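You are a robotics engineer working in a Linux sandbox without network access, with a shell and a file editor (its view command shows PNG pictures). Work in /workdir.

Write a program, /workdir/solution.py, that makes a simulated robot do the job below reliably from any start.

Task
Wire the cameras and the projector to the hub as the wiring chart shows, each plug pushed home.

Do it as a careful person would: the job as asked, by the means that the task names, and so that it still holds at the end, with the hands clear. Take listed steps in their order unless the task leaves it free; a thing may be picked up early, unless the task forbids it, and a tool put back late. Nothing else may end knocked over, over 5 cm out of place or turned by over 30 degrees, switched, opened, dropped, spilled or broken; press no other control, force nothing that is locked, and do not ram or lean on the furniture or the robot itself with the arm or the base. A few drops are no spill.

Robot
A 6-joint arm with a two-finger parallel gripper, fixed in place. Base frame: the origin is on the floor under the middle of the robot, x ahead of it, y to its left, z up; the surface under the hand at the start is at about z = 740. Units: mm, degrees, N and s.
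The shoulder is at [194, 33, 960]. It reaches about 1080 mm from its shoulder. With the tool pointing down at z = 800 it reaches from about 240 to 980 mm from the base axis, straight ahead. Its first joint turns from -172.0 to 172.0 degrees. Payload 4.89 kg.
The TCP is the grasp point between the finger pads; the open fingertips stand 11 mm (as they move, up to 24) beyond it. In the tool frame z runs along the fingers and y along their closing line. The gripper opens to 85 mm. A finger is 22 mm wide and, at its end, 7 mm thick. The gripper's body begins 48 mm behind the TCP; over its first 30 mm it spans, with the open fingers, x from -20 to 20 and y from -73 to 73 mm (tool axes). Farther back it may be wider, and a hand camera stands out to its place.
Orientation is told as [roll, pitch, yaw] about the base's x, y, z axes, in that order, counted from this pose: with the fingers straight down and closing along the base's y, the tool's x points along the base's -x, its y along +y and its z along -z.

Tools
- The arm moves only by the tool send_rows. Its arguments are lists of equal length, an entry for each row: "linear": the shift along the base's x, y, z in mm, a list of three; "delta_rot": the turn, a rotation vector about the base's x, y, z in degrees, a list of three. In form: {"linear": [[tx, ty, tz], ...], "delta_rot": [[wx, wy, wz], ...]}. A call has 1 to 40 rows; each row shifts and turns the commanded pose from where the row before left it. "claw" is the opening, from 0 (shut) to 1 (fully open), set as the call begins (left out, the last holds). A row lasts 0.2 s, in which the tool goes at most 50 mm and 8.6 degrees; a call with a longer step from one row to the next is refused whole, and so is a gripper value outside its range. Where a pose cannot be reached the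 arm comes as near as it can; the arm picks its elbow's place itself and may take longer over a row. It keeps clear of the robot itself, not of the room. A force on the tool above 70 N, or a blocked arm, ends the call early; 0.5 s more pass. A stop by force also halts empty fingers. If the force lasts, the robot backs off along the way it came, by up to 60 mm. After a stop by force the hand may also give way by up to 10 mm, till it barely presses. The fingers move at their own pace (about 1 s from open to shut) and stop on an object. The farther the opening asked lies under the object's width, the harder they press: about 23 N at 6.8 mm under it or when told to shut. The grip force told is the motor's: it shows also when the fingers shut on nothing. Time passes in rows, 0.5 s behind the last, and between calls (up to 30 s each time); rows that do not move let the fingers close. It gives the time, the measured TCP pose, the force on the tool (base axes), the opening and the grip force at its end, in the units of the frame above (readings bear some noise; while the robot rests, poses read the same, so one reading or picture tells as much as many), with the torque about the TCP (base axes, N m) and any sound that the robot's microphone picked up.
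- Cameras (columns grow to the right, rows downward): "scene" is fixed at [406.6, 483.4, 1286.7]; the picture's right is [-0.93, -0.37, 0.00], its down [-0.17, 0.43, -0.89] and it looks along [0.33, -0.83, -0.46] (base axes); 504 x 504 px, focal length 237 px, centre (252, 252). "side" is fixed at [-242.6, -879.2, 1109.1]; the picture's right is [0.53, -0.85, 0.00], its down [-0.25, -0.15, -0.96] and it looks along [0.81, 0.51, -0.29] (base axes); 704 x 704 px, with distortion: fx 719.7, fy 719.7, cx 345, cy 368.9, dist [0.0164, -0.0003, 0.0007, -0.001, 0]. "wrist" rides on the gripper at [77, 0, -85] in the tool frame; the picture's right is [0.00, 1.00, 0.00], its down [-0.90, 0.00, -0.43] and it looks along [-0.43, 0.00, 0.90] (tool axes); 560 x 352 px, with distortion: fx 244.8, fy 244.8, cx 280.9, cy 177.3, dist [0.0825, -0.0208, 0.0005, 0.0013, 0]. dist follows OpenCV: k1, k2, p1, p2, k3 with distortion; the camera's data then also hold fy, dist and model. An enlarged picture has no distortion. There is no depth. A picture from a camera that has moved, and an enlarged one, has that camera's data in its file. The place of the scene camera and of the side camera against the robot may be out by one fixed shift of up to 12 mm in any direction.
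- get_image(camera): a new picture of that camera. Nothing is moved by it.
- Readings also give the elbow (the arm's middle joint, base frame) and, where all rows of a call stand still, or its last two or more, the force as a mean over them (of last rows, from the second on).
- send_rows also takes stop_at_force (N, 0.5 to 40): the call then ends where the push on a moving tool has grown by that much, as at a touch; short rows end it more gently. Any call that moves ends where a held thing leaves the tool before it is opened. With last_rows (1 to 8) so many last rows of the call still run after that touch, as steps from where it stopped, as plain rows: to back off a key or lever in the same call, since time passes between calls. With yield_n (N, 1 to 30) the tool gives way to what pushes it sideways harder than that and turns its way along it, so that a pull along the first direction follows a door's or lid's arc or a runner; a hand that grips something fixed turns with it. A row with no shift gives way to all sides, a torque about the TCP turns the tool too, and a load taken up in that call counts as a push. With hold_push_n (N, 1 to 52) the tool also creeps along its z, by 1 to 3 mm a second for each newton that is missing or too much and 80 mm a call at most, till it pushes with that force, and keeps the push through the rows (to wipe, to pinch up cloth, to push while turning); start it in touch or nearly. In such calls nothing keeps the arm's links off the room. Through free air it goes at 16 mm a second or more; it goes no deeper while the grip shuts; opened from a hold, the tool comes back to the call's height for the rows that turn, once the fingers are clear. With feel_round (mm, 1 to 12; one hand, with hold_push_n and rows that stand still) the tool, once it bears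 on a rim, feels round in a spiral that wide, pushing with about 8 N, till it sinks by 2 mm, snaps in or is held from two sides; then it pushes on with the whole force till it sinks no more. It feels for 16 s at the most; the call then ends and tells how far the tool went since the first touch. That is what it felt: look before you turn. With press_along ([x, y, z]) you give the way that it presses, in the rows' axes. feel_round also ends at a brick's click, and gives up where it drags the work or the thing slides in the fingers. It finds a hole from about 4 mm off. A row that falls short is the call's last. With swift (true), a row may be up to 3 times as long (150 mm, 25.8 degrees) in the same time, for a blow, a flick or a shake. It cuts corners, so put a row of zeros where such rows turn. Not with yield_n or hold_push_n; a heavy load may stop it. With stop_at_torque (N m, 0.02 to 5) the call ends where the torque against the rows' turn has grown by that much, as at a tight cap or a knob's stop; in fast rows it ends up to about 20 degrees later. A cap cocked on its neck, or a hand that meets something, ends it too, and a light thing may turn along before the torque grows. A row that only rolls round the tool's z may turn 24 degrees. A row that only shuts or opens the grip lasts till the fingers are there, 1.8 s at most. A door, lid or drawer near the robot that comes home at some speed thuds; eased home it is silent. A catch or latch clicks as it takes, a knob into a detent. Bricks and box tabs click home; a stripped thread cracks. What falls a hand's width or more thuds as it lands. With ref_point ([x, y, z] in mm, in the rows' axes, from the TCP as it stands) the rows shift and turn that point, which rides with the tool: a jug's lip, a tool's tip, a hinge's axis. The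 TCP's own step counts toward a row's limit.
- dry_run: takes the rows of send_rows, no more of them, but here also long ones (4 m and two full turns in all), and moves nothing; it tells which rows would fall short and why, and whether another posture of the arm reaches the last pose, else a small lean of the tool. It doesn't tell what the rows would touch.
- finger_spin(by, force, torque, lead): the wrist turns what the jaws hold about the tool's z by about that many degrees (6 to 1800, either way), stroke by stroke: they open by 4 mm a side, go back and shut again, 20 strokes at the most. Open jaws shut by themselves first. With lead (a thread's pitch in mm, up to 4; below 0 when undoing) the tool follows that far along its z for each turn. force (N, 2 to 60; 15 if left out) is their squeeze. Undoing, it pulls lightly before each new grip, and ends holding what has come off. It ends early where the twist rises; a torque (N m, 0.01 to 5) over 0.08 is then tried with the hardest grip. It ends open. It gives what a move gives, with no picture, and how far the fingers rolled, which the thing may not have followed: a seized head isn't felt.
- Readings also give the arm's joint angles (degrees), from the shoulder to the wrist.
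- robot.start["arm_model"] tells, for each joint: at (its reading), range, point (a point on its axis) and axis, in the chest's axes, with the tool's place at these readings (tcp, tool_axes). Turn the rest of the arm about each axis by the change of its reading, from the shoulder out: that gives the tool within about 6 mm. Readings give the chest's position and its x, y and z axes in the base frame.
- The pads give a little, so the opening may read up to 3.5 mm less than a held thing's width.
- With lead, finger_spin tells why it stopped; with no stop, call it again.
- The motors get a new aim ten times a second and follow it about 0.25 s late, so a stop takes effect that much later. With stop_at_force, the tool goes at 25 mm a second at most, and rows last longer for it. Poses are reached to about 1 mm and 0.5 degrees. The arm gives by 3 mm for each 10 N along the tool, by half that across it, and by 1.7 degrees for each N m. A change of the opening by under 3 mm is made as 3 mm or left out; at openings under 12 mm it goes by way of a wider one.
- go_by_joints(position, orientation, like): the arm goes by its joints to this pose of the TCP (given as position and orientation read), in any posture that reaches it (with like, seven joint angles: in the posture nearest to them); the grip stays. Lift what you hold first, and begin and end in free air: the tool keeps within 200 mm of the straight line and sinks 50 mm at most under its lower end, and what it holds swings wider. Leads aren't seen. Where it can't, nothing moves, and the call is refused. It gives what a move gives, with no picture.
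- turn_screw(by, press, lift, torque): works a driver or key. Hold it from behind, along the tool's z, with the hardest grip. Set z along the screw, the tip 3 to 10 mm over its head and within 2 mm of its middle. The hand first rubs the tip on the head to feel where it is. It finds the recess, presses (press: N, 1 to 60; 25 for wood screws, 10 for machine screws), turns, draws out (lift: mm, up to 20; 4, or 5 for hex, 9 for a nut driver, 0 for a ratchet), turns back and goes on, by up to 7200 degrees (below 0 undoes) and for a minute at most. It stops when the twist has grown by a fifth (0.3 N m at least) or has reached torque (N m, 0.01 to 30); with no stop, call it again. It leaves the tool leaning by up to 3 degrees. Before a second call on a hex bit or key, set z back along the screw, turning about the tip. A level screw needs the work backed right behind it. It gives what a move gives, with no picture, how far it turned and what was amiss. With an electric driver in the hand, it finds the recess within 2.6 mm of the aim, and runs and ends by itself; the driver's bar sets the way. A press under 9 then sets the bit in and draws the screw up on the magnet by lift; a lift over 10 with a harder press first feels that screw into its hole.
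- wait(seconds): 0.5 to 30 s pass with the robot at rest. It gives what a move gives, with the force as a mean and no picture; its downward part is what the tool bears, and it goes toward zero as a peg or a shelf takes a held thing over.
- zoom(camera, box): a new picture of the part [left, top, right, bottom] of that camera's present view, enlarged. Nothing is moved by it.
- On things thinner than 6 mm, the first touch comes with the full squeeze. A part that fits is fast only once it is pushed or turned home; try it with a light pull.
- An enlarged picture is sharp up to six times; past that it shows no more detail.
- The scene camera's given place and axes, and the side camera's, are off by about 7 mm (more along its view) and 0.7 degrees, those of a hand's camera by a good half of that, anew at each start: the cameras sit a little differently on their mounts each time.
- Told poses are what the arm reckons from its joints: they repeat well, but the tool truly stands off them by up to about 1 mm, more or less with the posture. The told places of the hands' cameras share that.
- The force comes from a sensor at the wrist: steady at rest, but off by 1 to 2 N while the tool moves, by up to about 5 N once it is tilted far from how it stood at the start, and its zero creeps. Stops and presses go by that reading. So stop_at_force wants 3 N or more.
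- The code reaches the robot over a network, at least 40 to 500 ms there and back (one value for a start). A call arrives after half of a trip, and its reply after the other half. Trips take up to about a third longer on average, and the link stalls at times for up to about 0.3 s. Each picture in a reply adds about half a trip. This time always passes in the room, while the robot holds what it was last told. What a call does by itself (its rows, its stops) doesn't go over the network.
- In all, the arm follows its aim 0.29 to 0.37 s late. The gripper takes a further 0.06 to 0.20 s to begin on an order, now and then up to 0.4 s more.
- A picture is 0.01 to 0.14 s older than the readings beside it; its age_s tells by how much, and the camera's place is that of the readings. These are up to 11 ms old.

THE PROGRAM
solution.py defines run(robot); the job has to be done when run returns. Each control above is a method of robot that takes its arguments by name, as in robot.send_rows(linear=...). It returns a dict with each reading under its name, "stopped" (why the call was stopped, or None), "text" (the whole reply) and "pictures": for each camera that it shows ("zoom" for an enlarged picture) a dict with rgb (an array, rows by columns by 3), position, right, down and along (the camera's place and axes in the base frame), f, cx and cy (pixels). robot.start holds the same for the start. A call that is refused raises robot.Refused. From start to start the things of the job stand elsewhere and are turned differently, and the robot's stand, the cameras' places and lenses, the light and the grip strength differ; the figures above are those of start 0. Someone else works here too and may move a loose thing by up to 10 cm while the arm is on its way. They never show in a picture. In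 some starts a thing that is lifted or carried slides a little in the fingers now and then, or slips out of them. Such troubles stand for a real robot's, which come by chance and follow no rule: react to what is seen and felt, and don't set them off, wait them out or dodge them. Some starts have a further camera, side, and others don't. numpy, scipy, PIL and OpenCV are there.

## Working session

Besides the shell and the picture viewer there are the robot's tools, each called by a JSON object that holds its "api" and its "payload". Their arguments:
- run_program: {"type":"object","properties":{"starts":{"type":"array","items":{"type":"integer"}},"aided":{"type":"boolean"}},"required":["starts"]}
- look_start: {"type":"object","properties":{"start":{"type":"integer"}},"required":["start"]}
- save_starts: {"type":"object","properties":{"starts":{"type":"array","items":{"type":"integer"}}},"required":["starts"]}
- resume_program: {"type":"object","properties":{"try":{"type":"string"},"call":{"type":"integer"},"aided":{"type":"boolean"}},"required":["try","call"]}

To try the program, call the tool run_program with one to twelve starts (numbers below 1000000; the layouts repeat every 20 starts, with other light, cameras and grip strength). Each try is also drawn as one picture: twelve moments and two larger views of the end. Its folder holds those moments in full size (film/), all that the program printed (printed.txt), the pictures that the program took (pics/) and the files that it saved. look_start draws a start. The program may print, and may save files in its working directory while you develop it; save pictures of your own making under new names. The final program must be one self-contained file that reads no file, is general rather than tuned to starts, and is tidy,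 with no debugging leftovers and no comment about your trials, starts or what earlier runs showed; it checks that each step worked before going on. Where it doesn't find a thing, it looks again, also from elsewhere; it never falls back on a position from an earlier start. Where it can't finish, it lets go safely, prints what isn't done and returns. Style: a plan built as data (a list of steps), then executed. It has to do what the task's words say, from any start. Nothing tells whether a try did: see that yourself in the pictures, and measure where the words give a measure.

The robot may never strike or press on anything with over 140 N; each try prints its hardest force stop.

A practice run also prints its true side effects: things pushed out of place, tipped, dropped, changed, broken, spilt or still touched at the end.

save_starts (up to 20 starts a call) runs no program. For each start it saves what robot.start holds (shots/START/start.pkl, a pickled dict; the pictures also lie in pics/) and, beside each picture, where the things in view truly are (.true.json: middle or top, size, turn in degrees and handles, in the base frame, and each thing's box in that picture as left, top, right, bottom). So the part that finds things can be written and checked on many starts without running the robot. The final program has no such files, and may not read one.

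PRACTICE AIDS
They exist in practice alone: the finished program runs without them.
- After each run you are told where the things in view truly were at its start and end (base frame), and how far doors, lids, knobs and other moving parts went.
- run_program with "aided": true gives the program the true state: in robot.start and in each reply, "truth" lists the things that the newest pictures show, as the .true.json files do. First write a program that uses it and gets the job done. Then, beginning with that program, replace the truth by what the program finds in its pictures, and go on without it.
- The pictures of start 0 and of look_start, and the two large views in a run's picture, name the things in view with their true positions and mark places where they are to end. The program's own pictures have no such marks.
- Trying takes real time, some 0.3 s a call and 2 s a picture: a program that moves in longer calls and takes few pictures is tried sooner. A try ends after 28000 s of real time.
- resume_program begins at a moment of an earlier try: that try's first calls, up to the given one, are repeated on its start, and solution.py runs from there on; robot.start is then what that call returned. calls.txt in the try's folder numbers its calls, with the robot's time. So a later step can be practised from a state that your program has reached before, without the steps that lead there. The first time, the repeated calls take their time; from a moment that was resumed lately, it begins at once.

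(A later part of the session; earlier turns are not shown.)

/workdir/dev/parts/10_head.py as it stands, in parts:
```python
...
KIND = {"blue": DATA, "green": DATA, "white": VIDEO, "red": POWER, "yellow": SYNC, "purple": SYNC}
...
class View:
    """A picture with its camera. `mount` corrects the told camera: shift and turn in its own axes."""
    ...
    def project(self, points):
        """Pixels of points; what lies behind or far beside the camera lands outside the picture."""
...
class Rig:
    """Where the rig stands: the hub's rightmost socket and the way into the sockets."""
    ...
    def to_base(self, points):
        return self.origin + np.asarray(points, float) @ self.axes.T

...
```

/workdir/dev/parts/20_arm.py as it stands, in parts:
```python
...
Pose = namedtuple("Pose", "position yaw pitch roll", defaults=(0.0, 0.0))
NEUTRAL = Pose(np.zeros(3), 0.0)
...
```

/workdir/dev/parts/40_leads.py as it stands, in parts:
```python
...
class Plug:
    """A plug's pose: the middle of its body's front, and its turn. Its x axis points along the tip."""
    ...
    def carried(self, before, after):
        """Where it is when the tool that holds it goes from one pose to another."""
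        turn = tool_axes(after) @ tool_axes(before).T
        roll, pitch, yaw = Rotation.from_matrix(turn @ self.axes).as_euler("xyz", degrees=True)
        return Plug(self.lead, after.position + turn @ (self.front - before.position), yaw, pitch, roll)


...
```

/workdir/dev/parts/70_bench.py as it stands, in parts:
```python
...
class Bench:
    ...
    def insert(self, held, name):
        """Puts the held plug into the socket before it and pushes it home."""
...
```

```bash
cd /workdir; awk '/^\[49[0-9] |^\[50[0-9] /,/^\[59[0-9] /' runs/016_start55/log.txt | cut -c1-170 | head -100
```

```text
[495 938s] inspect green([-200.1, -188.0, 5.5] y-85 p0.0 r0.0)
[495 938s] least_crowded [-200.3, -185.5, 24.7] y-85 p0 r0 open 27 crowd 0.000
     . 499 send [-198.56, -186.29, 23.78] [-0.1, 0.0, -85.9] F [1.3, 0.2, 0.3] w 27.8 stopped in row 9: the force on the tool changed by as much as was asked; the command
[503 953s] take [-200.3, -185.5, 24.7] y-85 p0 r0 open 27 felt -0.22 w 16.6
[503 953s] pick green([16.72, 0.0, -19.5] y0.0 p0.0 r0.0)
[510 975s] bring F [0.8, -0.1, -0.1]
     . 511 wait [-33.82, -96.16, 63.58] [0.1, -0.1, 0.1] F [0.6, -0.1, 0.0] w 17.0 
     fit green([-30.2, -95.8, 44.1] y-1 p-0.3 r0.4) 1.00
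[512 976s] in_hand green([17.56, -0.0, -19.44] y-1.3 p-0.2 r0.3)
[512 976s] socket CAMERA B DATA [-0.0, 0.13]
     . 513 send [-29.37, -96.79, 63.58] [0.1, 0.3, 1.5] F [0.7, 0.1, -0.3] w 17.0 
     . 514 wait [-29.3, -96.87, 63.48] [0.1, 0.3, 1.5] F [0.4, 0.0, -0.3] w 17.0 
     . 515 send [-28.24, -95.8, 65.28] [0.1, 0.3, 1.5] F [0.6, 0.1, -1.0] w 17.0 
     . 516 wait [-28.31, -95.88, 65.38] [0.1, 0.3, 1.5] F [0.6, 0.2, -0.7] w 17.0 
     . 517 send [-28.03, -96.3, 64.68] [0.1, 0.3, 1.5] F [0.7, -0.1, -0.9] w 17.0 
     . 518 wait [-28.03, -96.44, 64.58] [0.1, 0.3, 1.5] F [0.7, -0.1, -0.7] w 17.0 
     . 519 send [-25.41, -96.65, 64.78] [0.1, 0.8, 1.3] F [-12.2, 0.2, 2.5] w 17.0 
     . 520 wait [-25.41, -96.65, 64.68] [0.1, 0.8, 1.3] F [-12.0, 0.1, 2.1] w 17.0 
     . 521 send [-29.09, -96.65, 64.28] [0.1, 0.3, 1.5] F [0.4, 0.1, -0.4] w 17.0 
     . 522 wait [-29.09, -96.65, 64.28] [0.1, 0.3, 1.5] F [0.1, 0.1, -0.5] w 17.0 
     . 523 send [-28.1, -96.37, 66.28] [0.1, 0.3, 1.5] F [0.7, -0.4, -0.5] w 17.0 
     . 524 wait [-28.1, -96.37, 66.28] [0.1, 0.3, 1.5] F [0.8, -0.4, -0.3] w 17.0 
     . 525 send [-29.3, -96.16, 65.78] [0.1, 0.3, 1.5] F [1.2, -0.2, -0.9] w 17.0 
     . 526 wait [-29.3, -96.16, 65.78] [0.1, 0.3, 1.5] F [1.2, -0.1, -0.5] w 17.0 
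     . 527 send [-25.55, -96.37, 65.28] [0.2, 0.4, 1.3] F [-0.1, -0.0, -0.4] w 17.0 stopped in row 5: the force on the tool changed by as much as was asked; the commanded
     . 528 wait [-25.55, -96.37, 65.38] [0.2, 0.3, 1.3] F [0.4, 0.1, -0.3] w 17.0 
     . 529 send [-27.88, -96.44, 64.18] [0.2, 0.3, 1.3] F [1.1, 0.4, -0.4] w 17.0 
     . 530 wait [-27.81, -96.37, 64.08] [0.2, 0.3, 1.3] F [1.2, 0.1, -0.4] w 17.0 
     . 531 send [-29.02, -96.3, 63.78] [0.2, 0.3, 1.3] F [1.1, -0.2, -0.2] w 17.0 
     . 532 wait [-29.02, -96.3, 63.78] [0.2, 0.3, 1.3] F [0.7, -0.3, -0.6] w 17.0 
     . 533 send [-25.06, -96.3, 62.98] [-0.3, 0.4, 1.2] F [-7.9, -0.3, -0.2] w 17.0 
     . 534 wait [-25.06, -96.3, 62.98] [-0.3, 0.4, 1.2] F [-8.8, -0.5, -0.4] w 17.0 
     . 535 send [-28.1, -96.23, 64.58] [-0.3, -0.1, 1.3] F [0.9, -0.1, -0.4] w 17.0 
     . 536 wait [-27.95, -96.23, 64.68] [-0.3, -0.1, 1.3] F [0.8, -0.1, -0.2] w 17.0 
     . 537 send [-25.48, -96.16, 64.88] [-0.3, 0.5, 1.2] F [-0.5, 0.1, -0.7] w 17.0 stopped in row 5: the force on the tool changed by as much as was asked; the commanded
     . 538 wait [-25.69, -96.09, 64.88] [-0.3, 0.0, 1.7] F [0.5, -0.2, -0.3] w 17.0 
     . 539 send [-28.24, -95.52, 64.58] [0.3, -0.3, 1.6] F [0.6, 0.1, -0.2] w 17.0 
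     . 540 wait [-28.59, -95.45, 64.78] [0.3, -0.4, 1.6] F [0.4, -0.1, -0.3] w 17.0 
     . 541 send [-25.48, -95.03, 64.88] [0.4, 0.1, 1.6] F [-0.1, -0.4, -0.4] w 17.0 stopped in row 5: the force on the tool changed by as much as was asked; the commanded
     . 542 wait [-25.62, -95.17, 64.88] [0.4, -0.4, 1.6] F [0.6, -0.1, -0.4] w 17.0 
     . 543 send [-28.52, -97.78, 64.78] [-0.1, -0.4, 1.6] F [1.0, 0.0, -0.4] w 17.0 
     . 544 wait [-28.59, -97.71, 64.68] [-0.1, -0.4, 1.6] F [0.9, -0.1, -0.4] w 17.0 
     . 545 send [-28.31, -97.71, 64.58] [-0.1, -0.4, 1.6] F [1.0, 0.0, -0.4] w 17.0 
     . 546 wait [-28.38, -97.78, 64.58] [-0.1, -0.4, 1.6] F [1.1, -0.1, -0.2] w 17.0 
     . 547 send [-28.59, -96.87, 64.48] [-0.1, -0.4, 1.6] F [1.0, -0.1, -0.6] w 17.0 
     . 548 wait [-28.59, -96.87, 64.38] [-0.1, -0.4, 1.6] F [1.2, -0.2, -0.7] w 17.0 
     . 549 send [-25.55, -96.23, 64.88] [0.0, 0.3, 1.0] F [-0.6, -0.4, -0.3] w 17.0 stopped in row 5: the force on the tool changed by as much as was asked; the commanded
     . 550 wait [-25.69, -96.23, 64.78] [0.1, -0.3, 1.0] F [0.3, 0.0, -0.2] w 17.0 
     . 551 send [-28.45, -96.44, 66.48] [0.1, -0.2, 1.5] F [1.0, 0.0, 0.1] w 17.0 
     . 552 wait [-28.38, -96.51, 66.58] [0.1, -0.2, 1.5] F [1.0, 0.0, 0.1] w 17.0 
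     . 553 send [-25.62, -96.44, 66.58] [0.1, -0.2, 1.5] F [0.4, -0.2, -0.2] w 17.0 stopped in row 5: the force on the tool changed by as much as was asked; the commanded
     . 554 wait [-25.62, -96.58, 66.78] [0.1, -0.2, 1.5] F [0.3, -0.1, -0.1] w 17.0 
     . 555 send [-28.31, -96.87, 62.08] [-0.5, 0.2, 1.5] F [1.1, 0.0, 0.1] w 17.0 
     . 556 wait [-28.31, -96.87, 62.08] [-0.5, 0.2, 1.5] F [1.0, -0.1, 0.2] w 17.0 
     . 557 send [-28.8, -95.95, 63.28] [-0.5, 0.2, 1.5] F [0.4, -0.1, -0.4] w 17.0 
     . 558 wait [-28.73, -96.02, 63.28] [-0.5, 0.2, 1.5] F [0.3, 0.0, -0.4] w 17.0 
     . 559 send [-28.31, -96.16, 62.18] [-0.5, 0.2, 1.5] F [0.6, 0.0, 0.0] w 17.0 
     . 560 wait [-28.24, -96.23, 62.18] [-0.5, 0.2, 1.5] F [0.2, -0.1, -0.3] w 17.0 
     . 561 send [-23.57, -96.93, 60.38] [-0.5, 0.7, 1.4] F [-6.9, -0.2, -2.1] w 17.0 
     . 562 wait [-23.57, -96.93, 60.38] [-0.5, 0.7, 1.4] F [-7.1, -0.1, -1.7] w 17.0 
     . 563 send [-16.5, -96.51, 56.78] [-0.2, 1.8, 1.3] F [-30.2, -0.4, -5.3] w 16.6 
     . 564 wait [-16.5, -96.51, 56.78] [-0.2, 1.7, 1.3] F [-30.3, -0.1, -4.3] w 16.6 
     . 565 send [-17.84, -96.3, 55.48] [-0.3, 0.2, 1.4] F [-0.1, 0.2, -1.9] w 16.6 
     . 566 send [-17.63, -96.65, 56.98] [-0.3, 0.2, 1.4] F [1.1, -0.4, -0.3] w 24.1 
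     . 567 wait [-17.63, -96.65, 56.88] [-0.3, 0.2, 1.4] F [1.1, -0.1, -0.2] w 24.1 
     . 568 send [-16.99, -96.58, 107.18] [-0.3, 0.2, 1.4] F [0.7, -0.1, -0.4] w 24.1 
[568 1055s] insert CAMERA B DATA
     fit green([-15.3, -95.8, 45.0] y-0 p-0.0 r0.3) 0.12
     fit green([-15.4, -95.8, 45.0] y-0 p-0.0 r0.2) 0.12
     fit green([-26.8, -96.5, 45.0] y0 p-0.0 r0.4) 0.10
     fit green([-14.6, -97.9, 45.0] y1 p0.1 r0.3) 0.22
     fit green([-14.7, -97.9, 45.0] y1 p0.1 r0.3) 0.23
     fit green([-27.5, -95.8, 45.0] y1 p0.0 r0.3) 0.27
     fit green([-15.4, -95.0, 45.0] y1 p0.0 r0.2) 0.14
     fit green([-15.5, -95.1, 45.0] y1 p-0.0 r0.2) 0.13
     fit green([-19.2, -96.5, 45.0] y1 p-0.0 r0.3) 0.09
[577 1064s] gap CAMERA B DATA None
[580 1070s] put_back 
[589 1081s] survey 
[589 1081s] loose_ends green([-26.0, -99.0, 5.5] y-18 p0.0 r0.0)>CAMERA B DATA
     fit green([-26.8, -98.1, 5.8] y-19 p0.1 r-0.4) 1.00
[595 1090s] inspect green([-26.8, -98.1, 5.5] y-19 p0.0 r0.0)
```

```bash
cd /workdir; awk '/^\[46[0-9] /,/^\[60[0-9] /' runs/016_start57/log.txt | cut -c1-150 | head -120; echo; awk '/^\[59[0-9] /,/^\[67[0-9] /' runs/016_start55/log.txt | cut -c1-150 | head -70
```

```text
[462 874s] survey 
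[462 874s] loose_ends green([-194.0, -188.0, 5.5] y-84 p0.0 r0.0)>CAMERA B DATA
     fit green([-193.9, -187.9, 6.1] y-83 p0.6 r-0.5) 1.00
[468 884s] inspect green([-193.9, -187.9, 5.5] y-83 p0.0 r0.0)
[468 884s] least_crowded [-194.2, -185.4, 24.7] y-83 p0 r0 open 27 crowd 0.000
     . 472 send [-193.69, -183.01, 23.75] [0.0, 0.1, -83.1] F [-0.0, 0.7, 1.0] w 27.5 stopped in row 9: the force on the tool changed by as much as wa
[476 898s] take [-194.2, -185.4, 24.7] y-83 p0 r0 open 27 felt -0.25 w 17.3
[476 898s] pick green([16.91, -0.0, -19.57] y0.0 p-0.1 r0.0)
[483 920s] bring F [-0.8, 0.4, 0.3]
     . 484 wait [-33.41, -96.07, 63.85] [-0.2, 0.2, -0.2] F [-0.9, 0.5, 0.3] w 17.3 
     fit green([-31.8, -96.5, 44.1] y-1 p-0.5 r0.1) 0.92
[485 921s] in_hand green([15.68, -0.48, -19.53] y-0.6 p-0.7 r0.3)
[485 921s] socket CAMERA B DATA [0.03, 0.03]
     . 486 send [-26.69, -95.43, 64.35] [0.1, 0.6, 0.3] F [-0.6, 0.5, 0.4] w 17.3 
     . 487 wait [-26.83, -95.57, 64.25] [0.1, 0.6, 0.3] F [-0.8, 0.5, 0.5] w 17.3 
     . 488 send [-26.48, -95.78, 65.05] [0.1, 0.6, 0.3] F [-0.7, 0.4, 0.1] w 17.3 
     . 489 wait [-26.55, -95.71, 65.05] [0.1, 0.6, 0.3] F [-0.5, 0.4, 0.3] w 17.3 
     . 490 send [-24.0, -95.71, 65.15] [0.2, 1.2, 0.2] F [-0.8, 0.6, 0.1] w 17.3 stopped in row 5: the force on the tool changed by as much as was ask
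     . 491 wait [-24.15, -95.71, 65.15] [-0.1, 0.7, 0.2] F [-1.6, 0.5, -0.2] w 17.3 
     . 492 send [-25.84, -95.43, 65.75] [-0.3, 0.3, 0.7] F [-0.4, 0.5, 0.1] w 17.3 
     . 493 wait [-25.84, -95.43, 65.65] [-0.3, 0.3, 0.7] F [-0.5, 0.4, -0.1] w 17.3 
     . 494 send [-24.22, -95.78, 65.65] [-0.5, 0.5, 0.6] F [-1.6, 0.5, -0.5] w 17.3 stopped in row 5: the force on the tool changed by as much as was 
     . 495 wait [-24.36, -95.92, 65.75] [-0.1, 0.3, 0.6] F [-0.6, 0.6, 0.1] w 17.3 
     . 496 send [-26.55, -95.71, 63.65] [0.2, 0.1, 0.9] F [-0.6, 0.6, -0.3] w 17.3 
     . 497 wait [-26.55, -95.71, 63.75] [0.2, 0.1, 0.9] F [-0.5, 0.8, -0.2] w 17.3 
     . 498 send [-22.09, -95.92, 61.35] [0.3, 0.8, 0.9] F [-10.0, 0.9, -2.1] w 17.3 
     . 499 wait [-22.02, -95.85, 61.45] [0.3, 0.8, 0.9] F [-10.0, 0.9, -2.0] w 17.3 
     . 500 send [-13.96, -95.57, 58.65] [0.4, 1.9, 0.7] F [-34.0, 1.3, -3.0] w 16.7 
     . 501 wait [-13.89, -95.64, 58.55] [0.3, 1.7, 0.7] F [-34.2, 1.3, -3.3] w 16.7 
     . 502 send [-14.81, -95.71, 57.85] [0.1, 0.4, 0.9] F [-5.2, -1.3, -1.4] w 16.7 
     . 503 send [-15.38, -95.71, 57.35] [0.1, 0.4, 0.9] F [-0.4, 0.4, -0.3] w 23.5 
     . 504 wait [-15.38, -95.71, 57.35] [0.1, 0.4, 0.9] F [-0.6, 0.6, -0.4] w 23.5 
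     . 505 send [-13.61, -95.5, 108.35] [0.1, 0.4, 0.9] F [-0.3, -0.0, 0.1] w 24.1 
[505 950s] insert CAMERA B DATA
     fit green([-15.7, -95.4, 45.0] y-1 p-0.0 r0.3) 0.12
     fit green([-15.7, -95.6, 45.0] y-0 p-0.0 r0.3) 0.12
     fit green([-25.2, -97.1, 45.0] y1 p-0.0 r0.4) 0.10
     fit green([-15.5, -95.9, 45.0] y-0 p0.0 r0.2) 0.21
     fit green([-15.5, -95.9, 45.0] y0 p0.0 r0.2) 0.21
     fit green([-28.3, -96.0, 45.0] y2 p0.1 r0.3) 0.27
     fit green([-15.6, -94.7, 45.0] y1 p-0.0 r0.3) 0.14
     fit green([-15.7, -95.3, 45.0] y1 p-0.0 r0.3) 0.10
     fit green([-19.5, -96.6, 45.0] y1 p-0.0 r0.3) 0.09
[514 959s] gap CAMERA B DATA None
[517 964s] put_back 
[526 975s] survey 
[526 975s] loose_ends green([-21.0, -100.0, 5.5] y-18 p0.0 r0.0)>CAMERA B DATA
     fit green([-23.6, -98.9, 6.8] y-18 p-0.7 r-1.3) 1.00
[532 985s] inspect green([-23.6, -98.9, 5.5] y-18 p0.0 r0.0)
[532 985s] least_crowded None
[532 985s] least_crowded [-104.0, -72.0, 24.0] y-26 p0 r0 open 14 crowd 0.000
[535 988s] least_crowded [-104.0, -72.0, 24.0] y-26 p0 r0 open 14 crowd 0.000
     . 539 send [-102.78, -72.68, 24.25] [0.3, -0.5, -25.8] F [-0.2, -0.1, 0.8] w 14.3 stopped in row 8: the force on the tool changed by as much as w
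[543 1002s] take [-104.0, -72.0, 24.0] y-26 p0 r0 open 14 felt -0.65 w 3.1
[552 1029s] lay_out RELOCATED ('green', np.float64(73.74698288335937)) at [-153.0, -113.0, 76.0]
[561 1042s] survey 
[561 1042s] loose_ends green([-172.0, -202.0, 5.5] y-84 p0.0 r0.0)>CAMERA B DATA
     fit green([-172.3, -200.9, 6.4] y-85 p1.4 r-0.4) 1.00
[567 1052s] inspect green([-172.3, -200.9, 5.5] y-85 p0.0 r0.0)
[567 1052s] least_crowded [-172.5, -198.4, 24.7] y-85 p0 r0 open 27 crowd 0.000
     . 571 send [-172.05, -197.14, 23.85] [0.0, 0.1, -85.5] F [-0.8, 0.4, 0.2] w 27.5 stopped in row 9: the force on the tool changed by as much as wa
[575 1067s] take [-172.5, -198.4, 24.7] y-85 p0 r0 open 27 felt -0.15 w 17.3
[575 1067s] pick green([16.99, 0.0, -19.27] y0.0 p-0.1 r0.0)
[582 1088s] bring F [-1.0, 0.8, 0.1]
     . 583 wait [-34.61, -94.58, 63.75] [-0.1, 0.2, 0.2] F [-0.9, 0.9, 0.3] w 17.3 
     fit green([-31.5, -94.9, 44.4] y0 p-1.8 r-0.1) 1.00
[584 1090s] in_hand green([17.18, -0.3, -18.82] y-0.1 p-2.0 r0.0)
[584 1090s] socket CAMERA B DATA [0.06, -0.1]
     . 585 send [-28.32, -94.51, 63.75] [-0.1, 2.0, 0.1] F [-0.6, 0.5, -0.2] w 17.3 
     . 586 wait [-28.32, -94.65, 63.85] [-0.1, 1.9, 0.2] F [-0.4, 0.6, -0.1] w 17.3 
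     . 587 send [-27.68, -95.71, 64.35] [-0.1, 2.0, 0.1] F [-0.7, 0.7, -0.1] w 17.3 
     . 588 wait [-27.61, -95.78, 64.55] [-0.1, 1.9, 0.1] F [-0.8, 0.6, 0.0] w 17.3 
     . 589 send [-22.17, -95.57, 65.25] [-0.1, 2.2, 0.1] F [-8.5, 0.7, 3.8] w 17.3 
     . 590 wait [-22.09, -95.64, 65.25] [0.0, 2.2, 0.1] F [-8.3, 1.1, 3.6] w 17.3 
     . 591 send [-14.88, -95.64, 64.85] [0.1, 3.2, 0.1] F [-31.5, 2.0, 5.9] w 16.7 
[591 1097s] TEXT heard: snap
     . 592 wait [-14.74, -95.64, 64.95] [0.1, 3.3, 0.1] F [-31.9, 2.2, 5.6] w 16.7 
     . 593 send [-15.38, -95.43, 64.45] [-0.2, 1.9, 0.0] F [-0.1, -2.4, -1.4] w 16.7 
     . 594 send [-15.8, -94.01, 64.65] [-0.2, 1.9, 0.0] F [-0.4, 0.5, -0.3] w 23.5 
     . 595 wait [-15.8, -94.01, 64.55] [-0.2, 1.9, 0.0] F [-0.6, 0.6, 0.0] w 23.5 
     . 596 send [-14.39, -95.0, 114.35] [-0.2, 1.9, 0.0] F [-0.5, 0.9, -0.4] w 23.5 
[596 1107s] insert CAMERA B DATA
     fit green([-13.5, -95.9, 45.0] y-0 p-0.1 r-0.0) 1.00
[599 1109s] gap CAMERA B DATA -0.53
[608 1120s] survey 

[595 1090s] inspect green([-26.8, -98.1, 5.5] y-19 p0.0 r0.0)
[595 1090s] least_crowded None
[595 1090s] least_crowded [-104.0, -72.0, 24.0] y-27 p0 r0 open 14 crowd 0.000
[598 1094s] least_crowded [-104.0, -72.0, 24.0] y-26 p0 r0 open 14 crowd 0.000
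     . 602 send [-104.75, -72.91, 24.28] [-0.3, -0.2, -26.6] F [0.9, 0.1, 0.8] w 14.1 stopped in row 8: the force on the tool changed by as much as wa
[606 1108s] take [-104.0, -72.0, 24.0] y-26 p0 r0 open 14 felt -0.72 w 3.3
[615 1135s] lay_out RELOCATED ('green', np.float64(68.79638798902175)) at [-156.0, -116.0, 76.0]
[624 1148s] survey 
[624 1148s] loose_ends green([-165.0, -183.0, 5.5] y-96 p0.0 r0.0)>CAMERA B DATA
     fit green([-164.4, -180.5, 6.6] y-94 p2.5 r0.0) 1.00
[630 1158s] inspect green([-164.4, -180.5, 5.5] y-94 p0.0 r0.0)
[630 1158s] least_crowded [-164.2, -178.0, 24.7] y-94 p0 r0 open 27 crowd 0.000
     . 634 send [-163.7, -179.56, 23.78] [0.0, 0.1, -94.0] F [1.0, 0.0, 1.0] w 27.8 stopped in row 9: the force on the tool changed by as much as was 
[638 1173s] take [-164.2, -178.0, 24.7] y-94 p0 r0 open 27 felt -0.22 w 16.6
[638 1173s] pick green([17.03, -0.0, -19.37] y0.0 p-0.1 r0.0)
[645 1195s] bring F [0.9, 0.1, 0.5]
     . 646 wait [-33.47, -95.95, 63.98] [0.3, -0.1, 0.0] F [1.2, 0.1, 0.3] w 16.6 
     fit green([-29.6, -95.6, 44.6] y-0 p0.3 r0.3) 1.00
[647 1196s] in_hand green([17.83, 0.13, -19.49] y-0.4 p0.4 r-0.0)
[647 1196s] socket CAMERA B DATA [0.08, -0.05]
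     . 648 send [-28.38, -96.65, 64.18] [0.3, -0.1, 0.5] F [0.7, 0.1, 0.0] w 16.6 
     . 649 wait [-28.38, -96.65, 64.08] [0.3, -0.1, 0.5] F [1.0, 0.4, 0.1] w 16.6 
     . 650 send [-29.3, -95.45, 64.58] [0.3, -0.1, 0.5] F [1.0, 0.1, -0.2] w 16.6 
     . 651 wait [-29.3, -95.45, 64.48] [0.3, -0.1, 0.5] F [1.3, 0.0, 0.2] w 16.6 
     . 652 send [-28.87, -96.44, 64.48] [0.3, -0.1, 0.5] F [1.1, 0.4, 0.1] w 16.6 
     . 653 wait [-28.87, -96.44, 64.48] [0.3, -0.1, 0.5] F [1.1, 0.4, -0.3] w 16.6 
     . 654 send [-23.29, -96.37, 65.08] [-0.2, -0.3, 0.5] F [-6.1, 0.4, 3.1] w 16.6 
     . 655 wait [-23.29, -96.37, 65.08] [-0.2, -0.3, 0.5] F [-5.9, -0.1, 3.2] w 16.6 
     . 656 send [-16.29, -96.44, 64.98] [0.1, 0.9, 0.4] F [-29.3, 2.5, 5.8] w 16.6 
[656 1206s] TEXT heard: snap
     . 657 wait [-16.29, -96.44, 64.98] [0.1, 0.9, 0.4] F [-29.1, 2.5, 5.6] w 16.6 
     . 658 send [-16.78, -96.37, 64.58] [-0.1, -0.2, 0.4] F [-3.7, -0.5, 1.2] w 16.6 
     . 659 send [-16.92, -96.37, 64.48] [-0.1, -0.4, 0.4] F [0.9, -0.4, -0.2] w 24.1 
     . 660 wait [-16.92, -96.37, 64.48] [-0.1, -0.4, 0.4] F [1.0, -0.4, -0.2] w 24.1 
     . 661 send [-17.14, -96.44, 114.28] [-0.1, -0.4, 0.4] F [1.4, 0.3, -0.4] w 24.1 
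[661 1217s] insert CAMERA B DATA
     fit green([-13.2, -96.3, 45.0] y-0 p0.0 r0.0) 1.00
[664 1220s] gap CAMERA B DATA -0.85
[673 1231s] survey 
```

```bash
cd /workdir; ls runs/016_start55/fit_* | tr '\n' ' '; echo; ls runs/016_start57/fit_* | tr '\n' ' '; cat dev/mont.py; ls dev
```

```text
runs/016_start55/fit_0077.png runs/016_start55/fit_0094.png runs/016_start55/fit_0126.png runs/016_start55/fit_0143.png runs/016_start55/fit_0174.png runs/016_start55/fit_0233.png runs/016_start55/fit_0265.png runs/016_start55/fit_0282.png runs/016_start55/fit_0317.png runs/016_start55/fit_0332.png runs/016_start55/fit_0363.png runs/016_start55/fit_0380.png runs/016_start55/fit_0412.png runs/016_start55/fit_0429.png runs/016_start55/fit_0462.png runs/016_start55/fit_0479.png runs/016_start55/fit_0512.png runs/016_start55/fit_0571.png runs/016_start55/fit_0574.png runs/016_start55/fit_0577.png runs/016_start55/fit_0647.png runs/016_start55/fit_0664.png runs/016_start55/fit_0696.png runs/016_start55/fit_0713.png runs/016_start55/fit_0744.png runs/016_start55/fit_0761.png runs/016_start55/fit_0791.png runs/016_start55/fit_0808.png runs/016_start55/fit_0811.png runs/016_start55/fit_0814.png runs/016_start55/fit_0817.png runs/016_start55/fit_0820.png runs/016_start55/fit_0823.png runs/016_start55/fit_0826.png runs/016_start55/fit_0829.png runs/016_start55/fit_0832.png runs/016_start55/fit_0835.png runs/016_start55/fit_0838.png runs/016_start55/fit_0841.png runs/016_start55/fit_0844.png 
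runs/016_start57/fit_0083.png runs/016_start57/fit_0100.png runs/016_start57/fit_0132.png runs/016_start57/fit_0149.png runs/016_start57/fit_0182.png runs/016_start57/fit_0199.png runs/016_start57/fit_0231.png runs/016_start57/fit_0248.png runs/016_start57/fit_0288.png runs/016_start57/fit_0305.png runs/016_start57/fit_0338.png runs/016_start57/fit_0355.png runs/016_start57/fit_0387.png runs/016_start57/fit_0402.png runs/016_start57/fit_0435.png runs/016_start57/fit_0452.png runs/016_start57/fit_0485.png runs/016_start57/fit_0508.png runs/016_start57/fit_0511.png runs/016_start57/fit_0514.png runs/016_start57/fit_0584.png runs/016_start57/fit_0599.png runs/016_start57/fit_0631.png runs/016_start57/fit_0644.png runs/016_start57/fit_0677.png runs/016_start57/fit_0694.png runs/016_start57/fit_0726.png runs/016_start57/fit_0739.png runs/016_start57/fit_0742.png runs/016_start57/fit_0745.png runs/016_start57/fit_0748.png runs/016_start57/fit_0751.png runs/016_start57/fit_0754.png runs/016_start57/fit_0757.png runs/016_start57/fit_0760.png runs/016_start57/fit_0763.png runs/016_start57/fit_0766.png runs/016_start57/fit_0769.png runs/016_start57/fit_0772.png runs/016_start57/fit_0775.png import sys, cv2, numpy as np, os
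out=sys.argv[1]; cols=int(sys.argv[2]); fs=sys.argv[3:]
sc=float(os.environ.get('S',1))
ims=[]
for f in fs:
    im=cv2.imread(f); im=cv2.resize(im,None,fx=sc,fy=sc,interpolation=cv2.INTER_CUBIC if sc>1 else cv2.INTER_AREA)
    cv2.putText(im,os.path.basename(f)[:-4],(3,13),0,0.45,(0,0,255),1); ims.append(im)
H=max(i.shape[0] for i in ims); W=max(i.shape[1] for i in ims)
ims=[np.pad(i,((0,H-i.shape[0]),(0,W-i.shape[1]),(0,0))) for i in ims]
while len(ims)%cols: ims.append(np.zeros_like(ims[0]))
cv2.imwrite(out,np.vstack([np.hstack(ims[i:i+cols]) for i in range(0,len(ims),cols)]))
base.py
build.sh
geo.py
ld.py
m1.py
m2.py
m3.py
maps.py
mont.py
parts
parts_012
sum.sh
t_rig.py
v1.py
v2.py
v3.py
v4.py
v5.py
v6.py
v7.py
x_collect.py
x_debug.py
x_hang.py
x_resume.py
x_run1.py
x_t1.py
```

```bash
cd /workdir; S=1 python3 dev/mont.py pics/m.png 3 runs/016_start55/fit_0462.png runs/016_start55/fit_0512.png runs/016_start55/fit_0647.png runs/016_start57/fit_0435.png runs/016_start57/fit_0485.png runs/016_start57/fit_0584.png; python3 -c "
import cv2;print(cv2.imread('/workdir/pics/m.png').shape)"
```

```text
(700, 1680, 3)
```

View /workdir/pics/m.png

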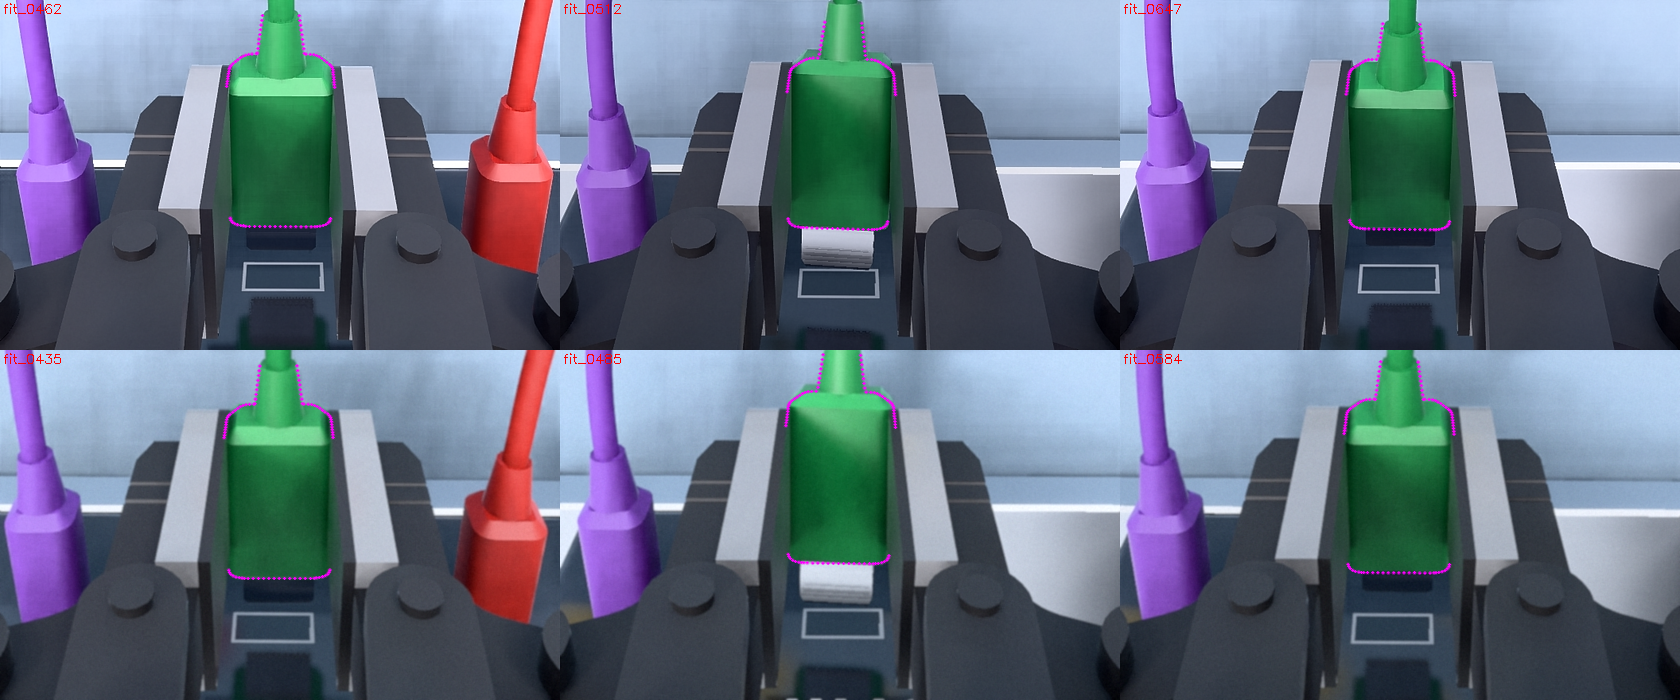

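```bash
cd /workdir; head -5 runs/016_start55/calls.txt | cut -c1-200; ls runs/016_start55/pics | head; ls runs/016_start55/pics | wc -l; grep -n -E 'zoom|get_image' runs/016_start55/calls.txt | awk '{print NR": "$0}' | sed -n '95,112p' | cut -c1-140; cat dev/x_resume.py; cat dev/base.py | head -40
```

```text
1 3.5 s send_rows
2 3.6 s get_image
3 5.9 s send_rows
4 6.1 s get_image
5 8.7 s send_rows
000_scene.json
000_scene.png
000_side.json
000_side.png
000_wrist.json
000_wrist.png
002_wrist.json
002_wrist.png
005_wrist.json
005_wrist.png
264
95: 670:670 1227.1 s zoom
96: 673:673 1230.9 s zoom
97: 676:676 1236.3 s zoom
98: 679:679 1239.2 s zoom
99: 696:696 1269.3 s zoom
100: 713:713 1294.1 s zoom
101: 716:716 1297.7 s zoom
102: 719:719 1301.5 s zoom
103: 722:722 1305.3 s zoom
104: 725:725 1311.7 s zoom
105: 728:728 1314.6 s zoom
106: 744:744 1379.1 s zoom
107: 761:761 1402.8 s zoom
108: 764:764 1407.1 s zoom
109: 767:767 1410.9 s zoom
110: 770:770 1414.7 s zoom
111: 773:773 1421.1 s zoom
112: 776:776 1424.0 s zoom
def resumed(robot, start, run_dir, filled):
    class R:
        def __init__(s): s.start=pickle.load(open('/workdir/shots/%d/start.pkl'%start,'rb')); s.Refused=robot.Refused
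        def __getattr__(s,k): return getattr(robot,k)
    b=Bench(R()); b.arm.rest(); b.arm.aim=b.arm.pose._replace(pitch=round(b.arm.pose.pitch),roll=0.0)
    d=pickle.load(open('/workdir/runs/%s/rig.pkl'%run_dir,'rb'))
    b.rig=Rig(d['origin'],d['yaw']); b.arm.mount=d['mount']; b.scout=Scout(b.arm,b.rig)
    b.scout.filled={n:0.0 for n in filled}
    return b
import numpy as np, cv2, pickle, time
from scipy.spatial.transform import Rotation as Rot
R0 = np.diag([-1.0, 1.0, -1.0])
def rot_of(rpy):
    return Rot.from_euler('xyz', rpy, degrees=True).as_matrix() @ R0
class Arm:
    def __init__(s, robot):
        s.r = robot; s.last = robot.start
        s.p = np.array(s.last['position'], float); s.R = rot_of(s.last['orientation']); s.n=0; s.log=[]
    def go(s, p, rpy=None, step=45, **kw):
        p = np.array(p, float); R = s.R if rpy is None else rot_of(rpy)
        d = p - s.p; w = Rot.from_matrix(R @ s.R.T).as_rotvec(degrees=True)
        n = int(max(1, np.ceil(np.linalg.norm(d)/step), np.ceil(np.linalg.norm(w)/8)))
        t=time.time()
        s.last = s.r.send_rows(linear=[list(d/n)]*n, delta_rot=[list(w/n)]*n, **kw)
        s.p, s.R = p, R
        if s.last['stopped']:
            s.p = np.array(s.last['position'], float); s.R = rot_of(s.last['orientation'])
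        if getattr(s,'v',0): print('go', np.round(p,1), '->', s.last['position'], s.last['orientation'], s.last['contact_force'], s.last['torque'], s.last['grip_width'], s.last['stopped'])
        return s.last
    def pic(s, name, box=None, cam='wrist'):
        t=time.time()
        r = s.r.get_image(camera=cam) if box is None else s.r.zoom(camera=cam, box=box)
        p = dict(list(r['pictures'].values())[0])
        p['tcp']=s.last['position']; p['rpy']=s.last['orientation']

        pickle.dump(p, open(name+'.pkl','wb')); cv2.imwrite(name+'.png', p['rgb'][:,:,::-1])
        return r
def dirv(y): return np.array([np.cos(np.radians(y)),np.sin(np.radians(y)),0.])
Z=np.array([0,0,1.])
```

```bash
cd /workdir; cat > dev/pic_of.py <<'E'
import os,re,json,glob,numpy as np,cv2
def pics_of(run):
    calls=[int(l.split()[0]) for l in open(f'/workdir/runs/{run}/calls.txt') if l.split()[-1] in('zoom','get_image') or ' zoom' in l or ' get_image' in l]
    fs=sorted(f for f in glob.glob(f'/workdir/runs/{run}/pics/*.png') if not os.path.basename(f).startswith('000_'))
    fs.sort(key=lambda f:int(os.path.basename(f).split('_')[0]))
    return calls,fs
def load(f):
    d=json.load(open(f[:-4]+'.json')); d['rgb']=cv2.imread(f)[:,:,::-1].copy(); return d
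E
python3 - <<'E'
import sys; sys.path.insert(0,'/workdir/dev')
from pic_of import *
for r in ['016_start55','016_start57','016_start51']:
    c,f=pics_of(r); print(len(c),len(f))
c,f=pics_of('016_start55')
m=dict(zip(c,f))
for k in m:
    if 485<k<515 or 625<k<650: print(k,m[k])
print(json.load(open(m[512][:-4]+'.json')))
E
```

```text
129 129
132 132
128 128
488 /workdir/runs/016_start55/pics/540_zoom.png
489 /workdir/runs/016_start55/pics/541_zoom.png
492 /workdir/runs/016_start55/pics/544_zoom.png
495 /workdir/runs/016_start55/pics/547_zoom.png
512 /workdir/runs/016_start55/pics/565_zoom.png
627 /workdir/runs/016_start55/pics/683_zoom.png
630 /workdir/runs/016_start55/pics/686_zoom.png
647 /workdir/runs/016_start55/pics/704_zoom.png
{'position': [358.2, -613.9, 888.7], 'right': [0.7054, 0.7088, 0.0023], 'down': [0.6385, -0.6368, 0.432], 'along': [0.3076, -0.3034, -0.9018], 'f': 793.2, 'cx': 286.3, 'cy': -21.6, 'age_s': 0.025}
```

```bash
cd /workdir; python3 - <<'E'
import cv2,numpy as np
P='runs/016_start55/pics/'
a=[cv2.imread(P+n+'_zoom.png') for n in('544','547','565','683','686','704')]
out=[]
for i,im in enumerate(a):
    h,w=im.shape[:2]
    c=im[0:352,w//2-130:w//2+130] if i%3==2 else im[0:352,w//2-130:w//2+130]
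    out.append(cv2.resize(c,None,fx=2,fy=2,interpolation=cv2.INTER_CUBIC))
H=min(o.shape[0] for o in out)
cv2.imwrite('pics/m.png',np.vstack([np.hstack([o[:H] for o in out[:3]]),np.hstack([o[:H] for o in out[3:]])]))
E
```

```text
(no output)
```

View /workdir/pics/m.png

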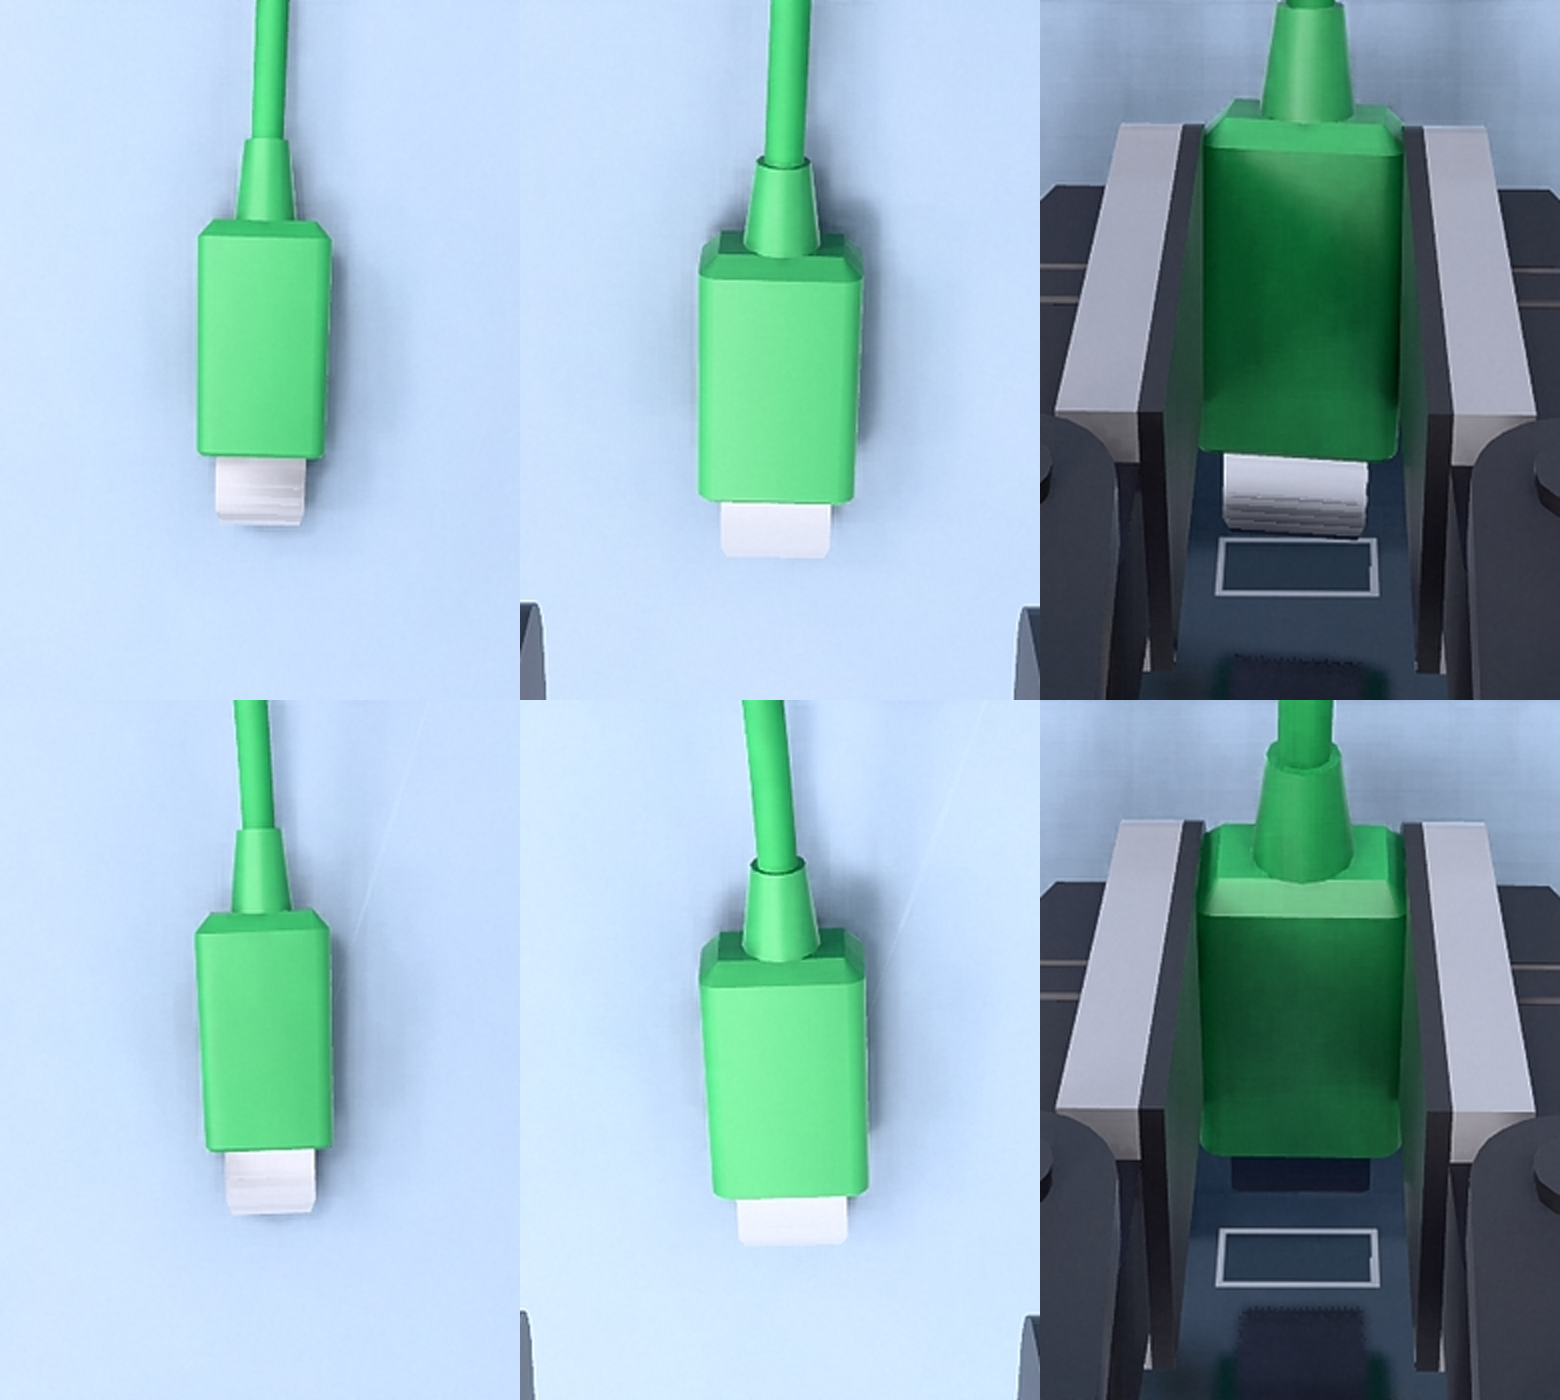

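```bash
cd /workdir; cat > dev/t_hand.py <<'E'
import sys,re,pickle,glob,os
sys.path.insert(0,'/workdir/dev')
from pic_of import *
src=''.join(open(f).read() for f in sorted(glob.glob('/workdir/dev/parts/*.py')))
exec(src)
def cases(runs):
    for run in runs:
        c,f=pics_of(run); m=dict(zip(c,f))
        if len(c)!=len(f): print('mismatch',run); continue
        d=pickle.load(open(f'/workdir/runs/{run}/rig.pkl','rb')); rig=Rig(d['origin'],d['yaw'])
        L=open(f'/workdir/runs/{run}/log.txt').read().split('\n'); held=None
        for i,l in enumerate(L):
            g=re.match(r'\[(\d+) \d+s\] pick (\w+)\((\[.*\]) y(\S+) p(\S+) r(\S+)\)',l)
            if g: held=Plug(g[2],np.array(eval(g[3])),float(g[4]),float(g[5]),float(g[6]))
            g=re.match(r'\[(\d+) \d+s\] in_hand',l)
            if g:
                n=int(g[1]); w=[x for x in L[i-4:i] if re.match(r'\s+\. \d+ wait',x)][-1]
                p,o=[eval(x) for x in re.findall(r'\[[^\]]*\]',w)[:2]]
                pose=Pose(rig.to_base(np.array(p)-[0,0,45]),o[2]+rig.yaw,o[1],o[0])
                probes=0; ok=None
                for x in L[i+1:]:
                    if '] insert' in x: ok='TROUBLE' not in x; break
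                    if 'heard: snap' in x: probes=-probes-1
                yield dict(run=run,n=n,held=held,pose=pose,view=View(load(m[n]),d['mount']),rig=rig,old=l,snap=probes<0)
RUNS=sorted(os.path.basename(r) for r in glob.glob('/workdir/runs/01[36]_start*'))
E
cat > /tmp/a.py <<'E'
exec(open('/workdir/dev/t_hand.py').read())
C=list(cases(RUNS)); print(len(C))
import random; random.seed(1)
ims=[]
for lead in KIND:
    cs=[c for c in C if c['held'].lead==lead]; random.shuffle(cs)
    row=[]
    for c in cs[:10]:
        e=c['held'].carried(NEUTRAL,c['pose']); u=c['view'].project(e.middle).astype(int)
        im=np.pad(c['view'].rgb,((50,50),(0,0),(0,0)))[u[1]+50-130:u[1]+50+130,u[0]-85:u[0]+85]
        row.append(im)
    ims.append(np.hstack(row))
cv2.imwrite('/workdir/pics/m.png',np.vstack(ims)[:,:,::-1])
E
python3 /tmp/a.py
```

```text
218
```

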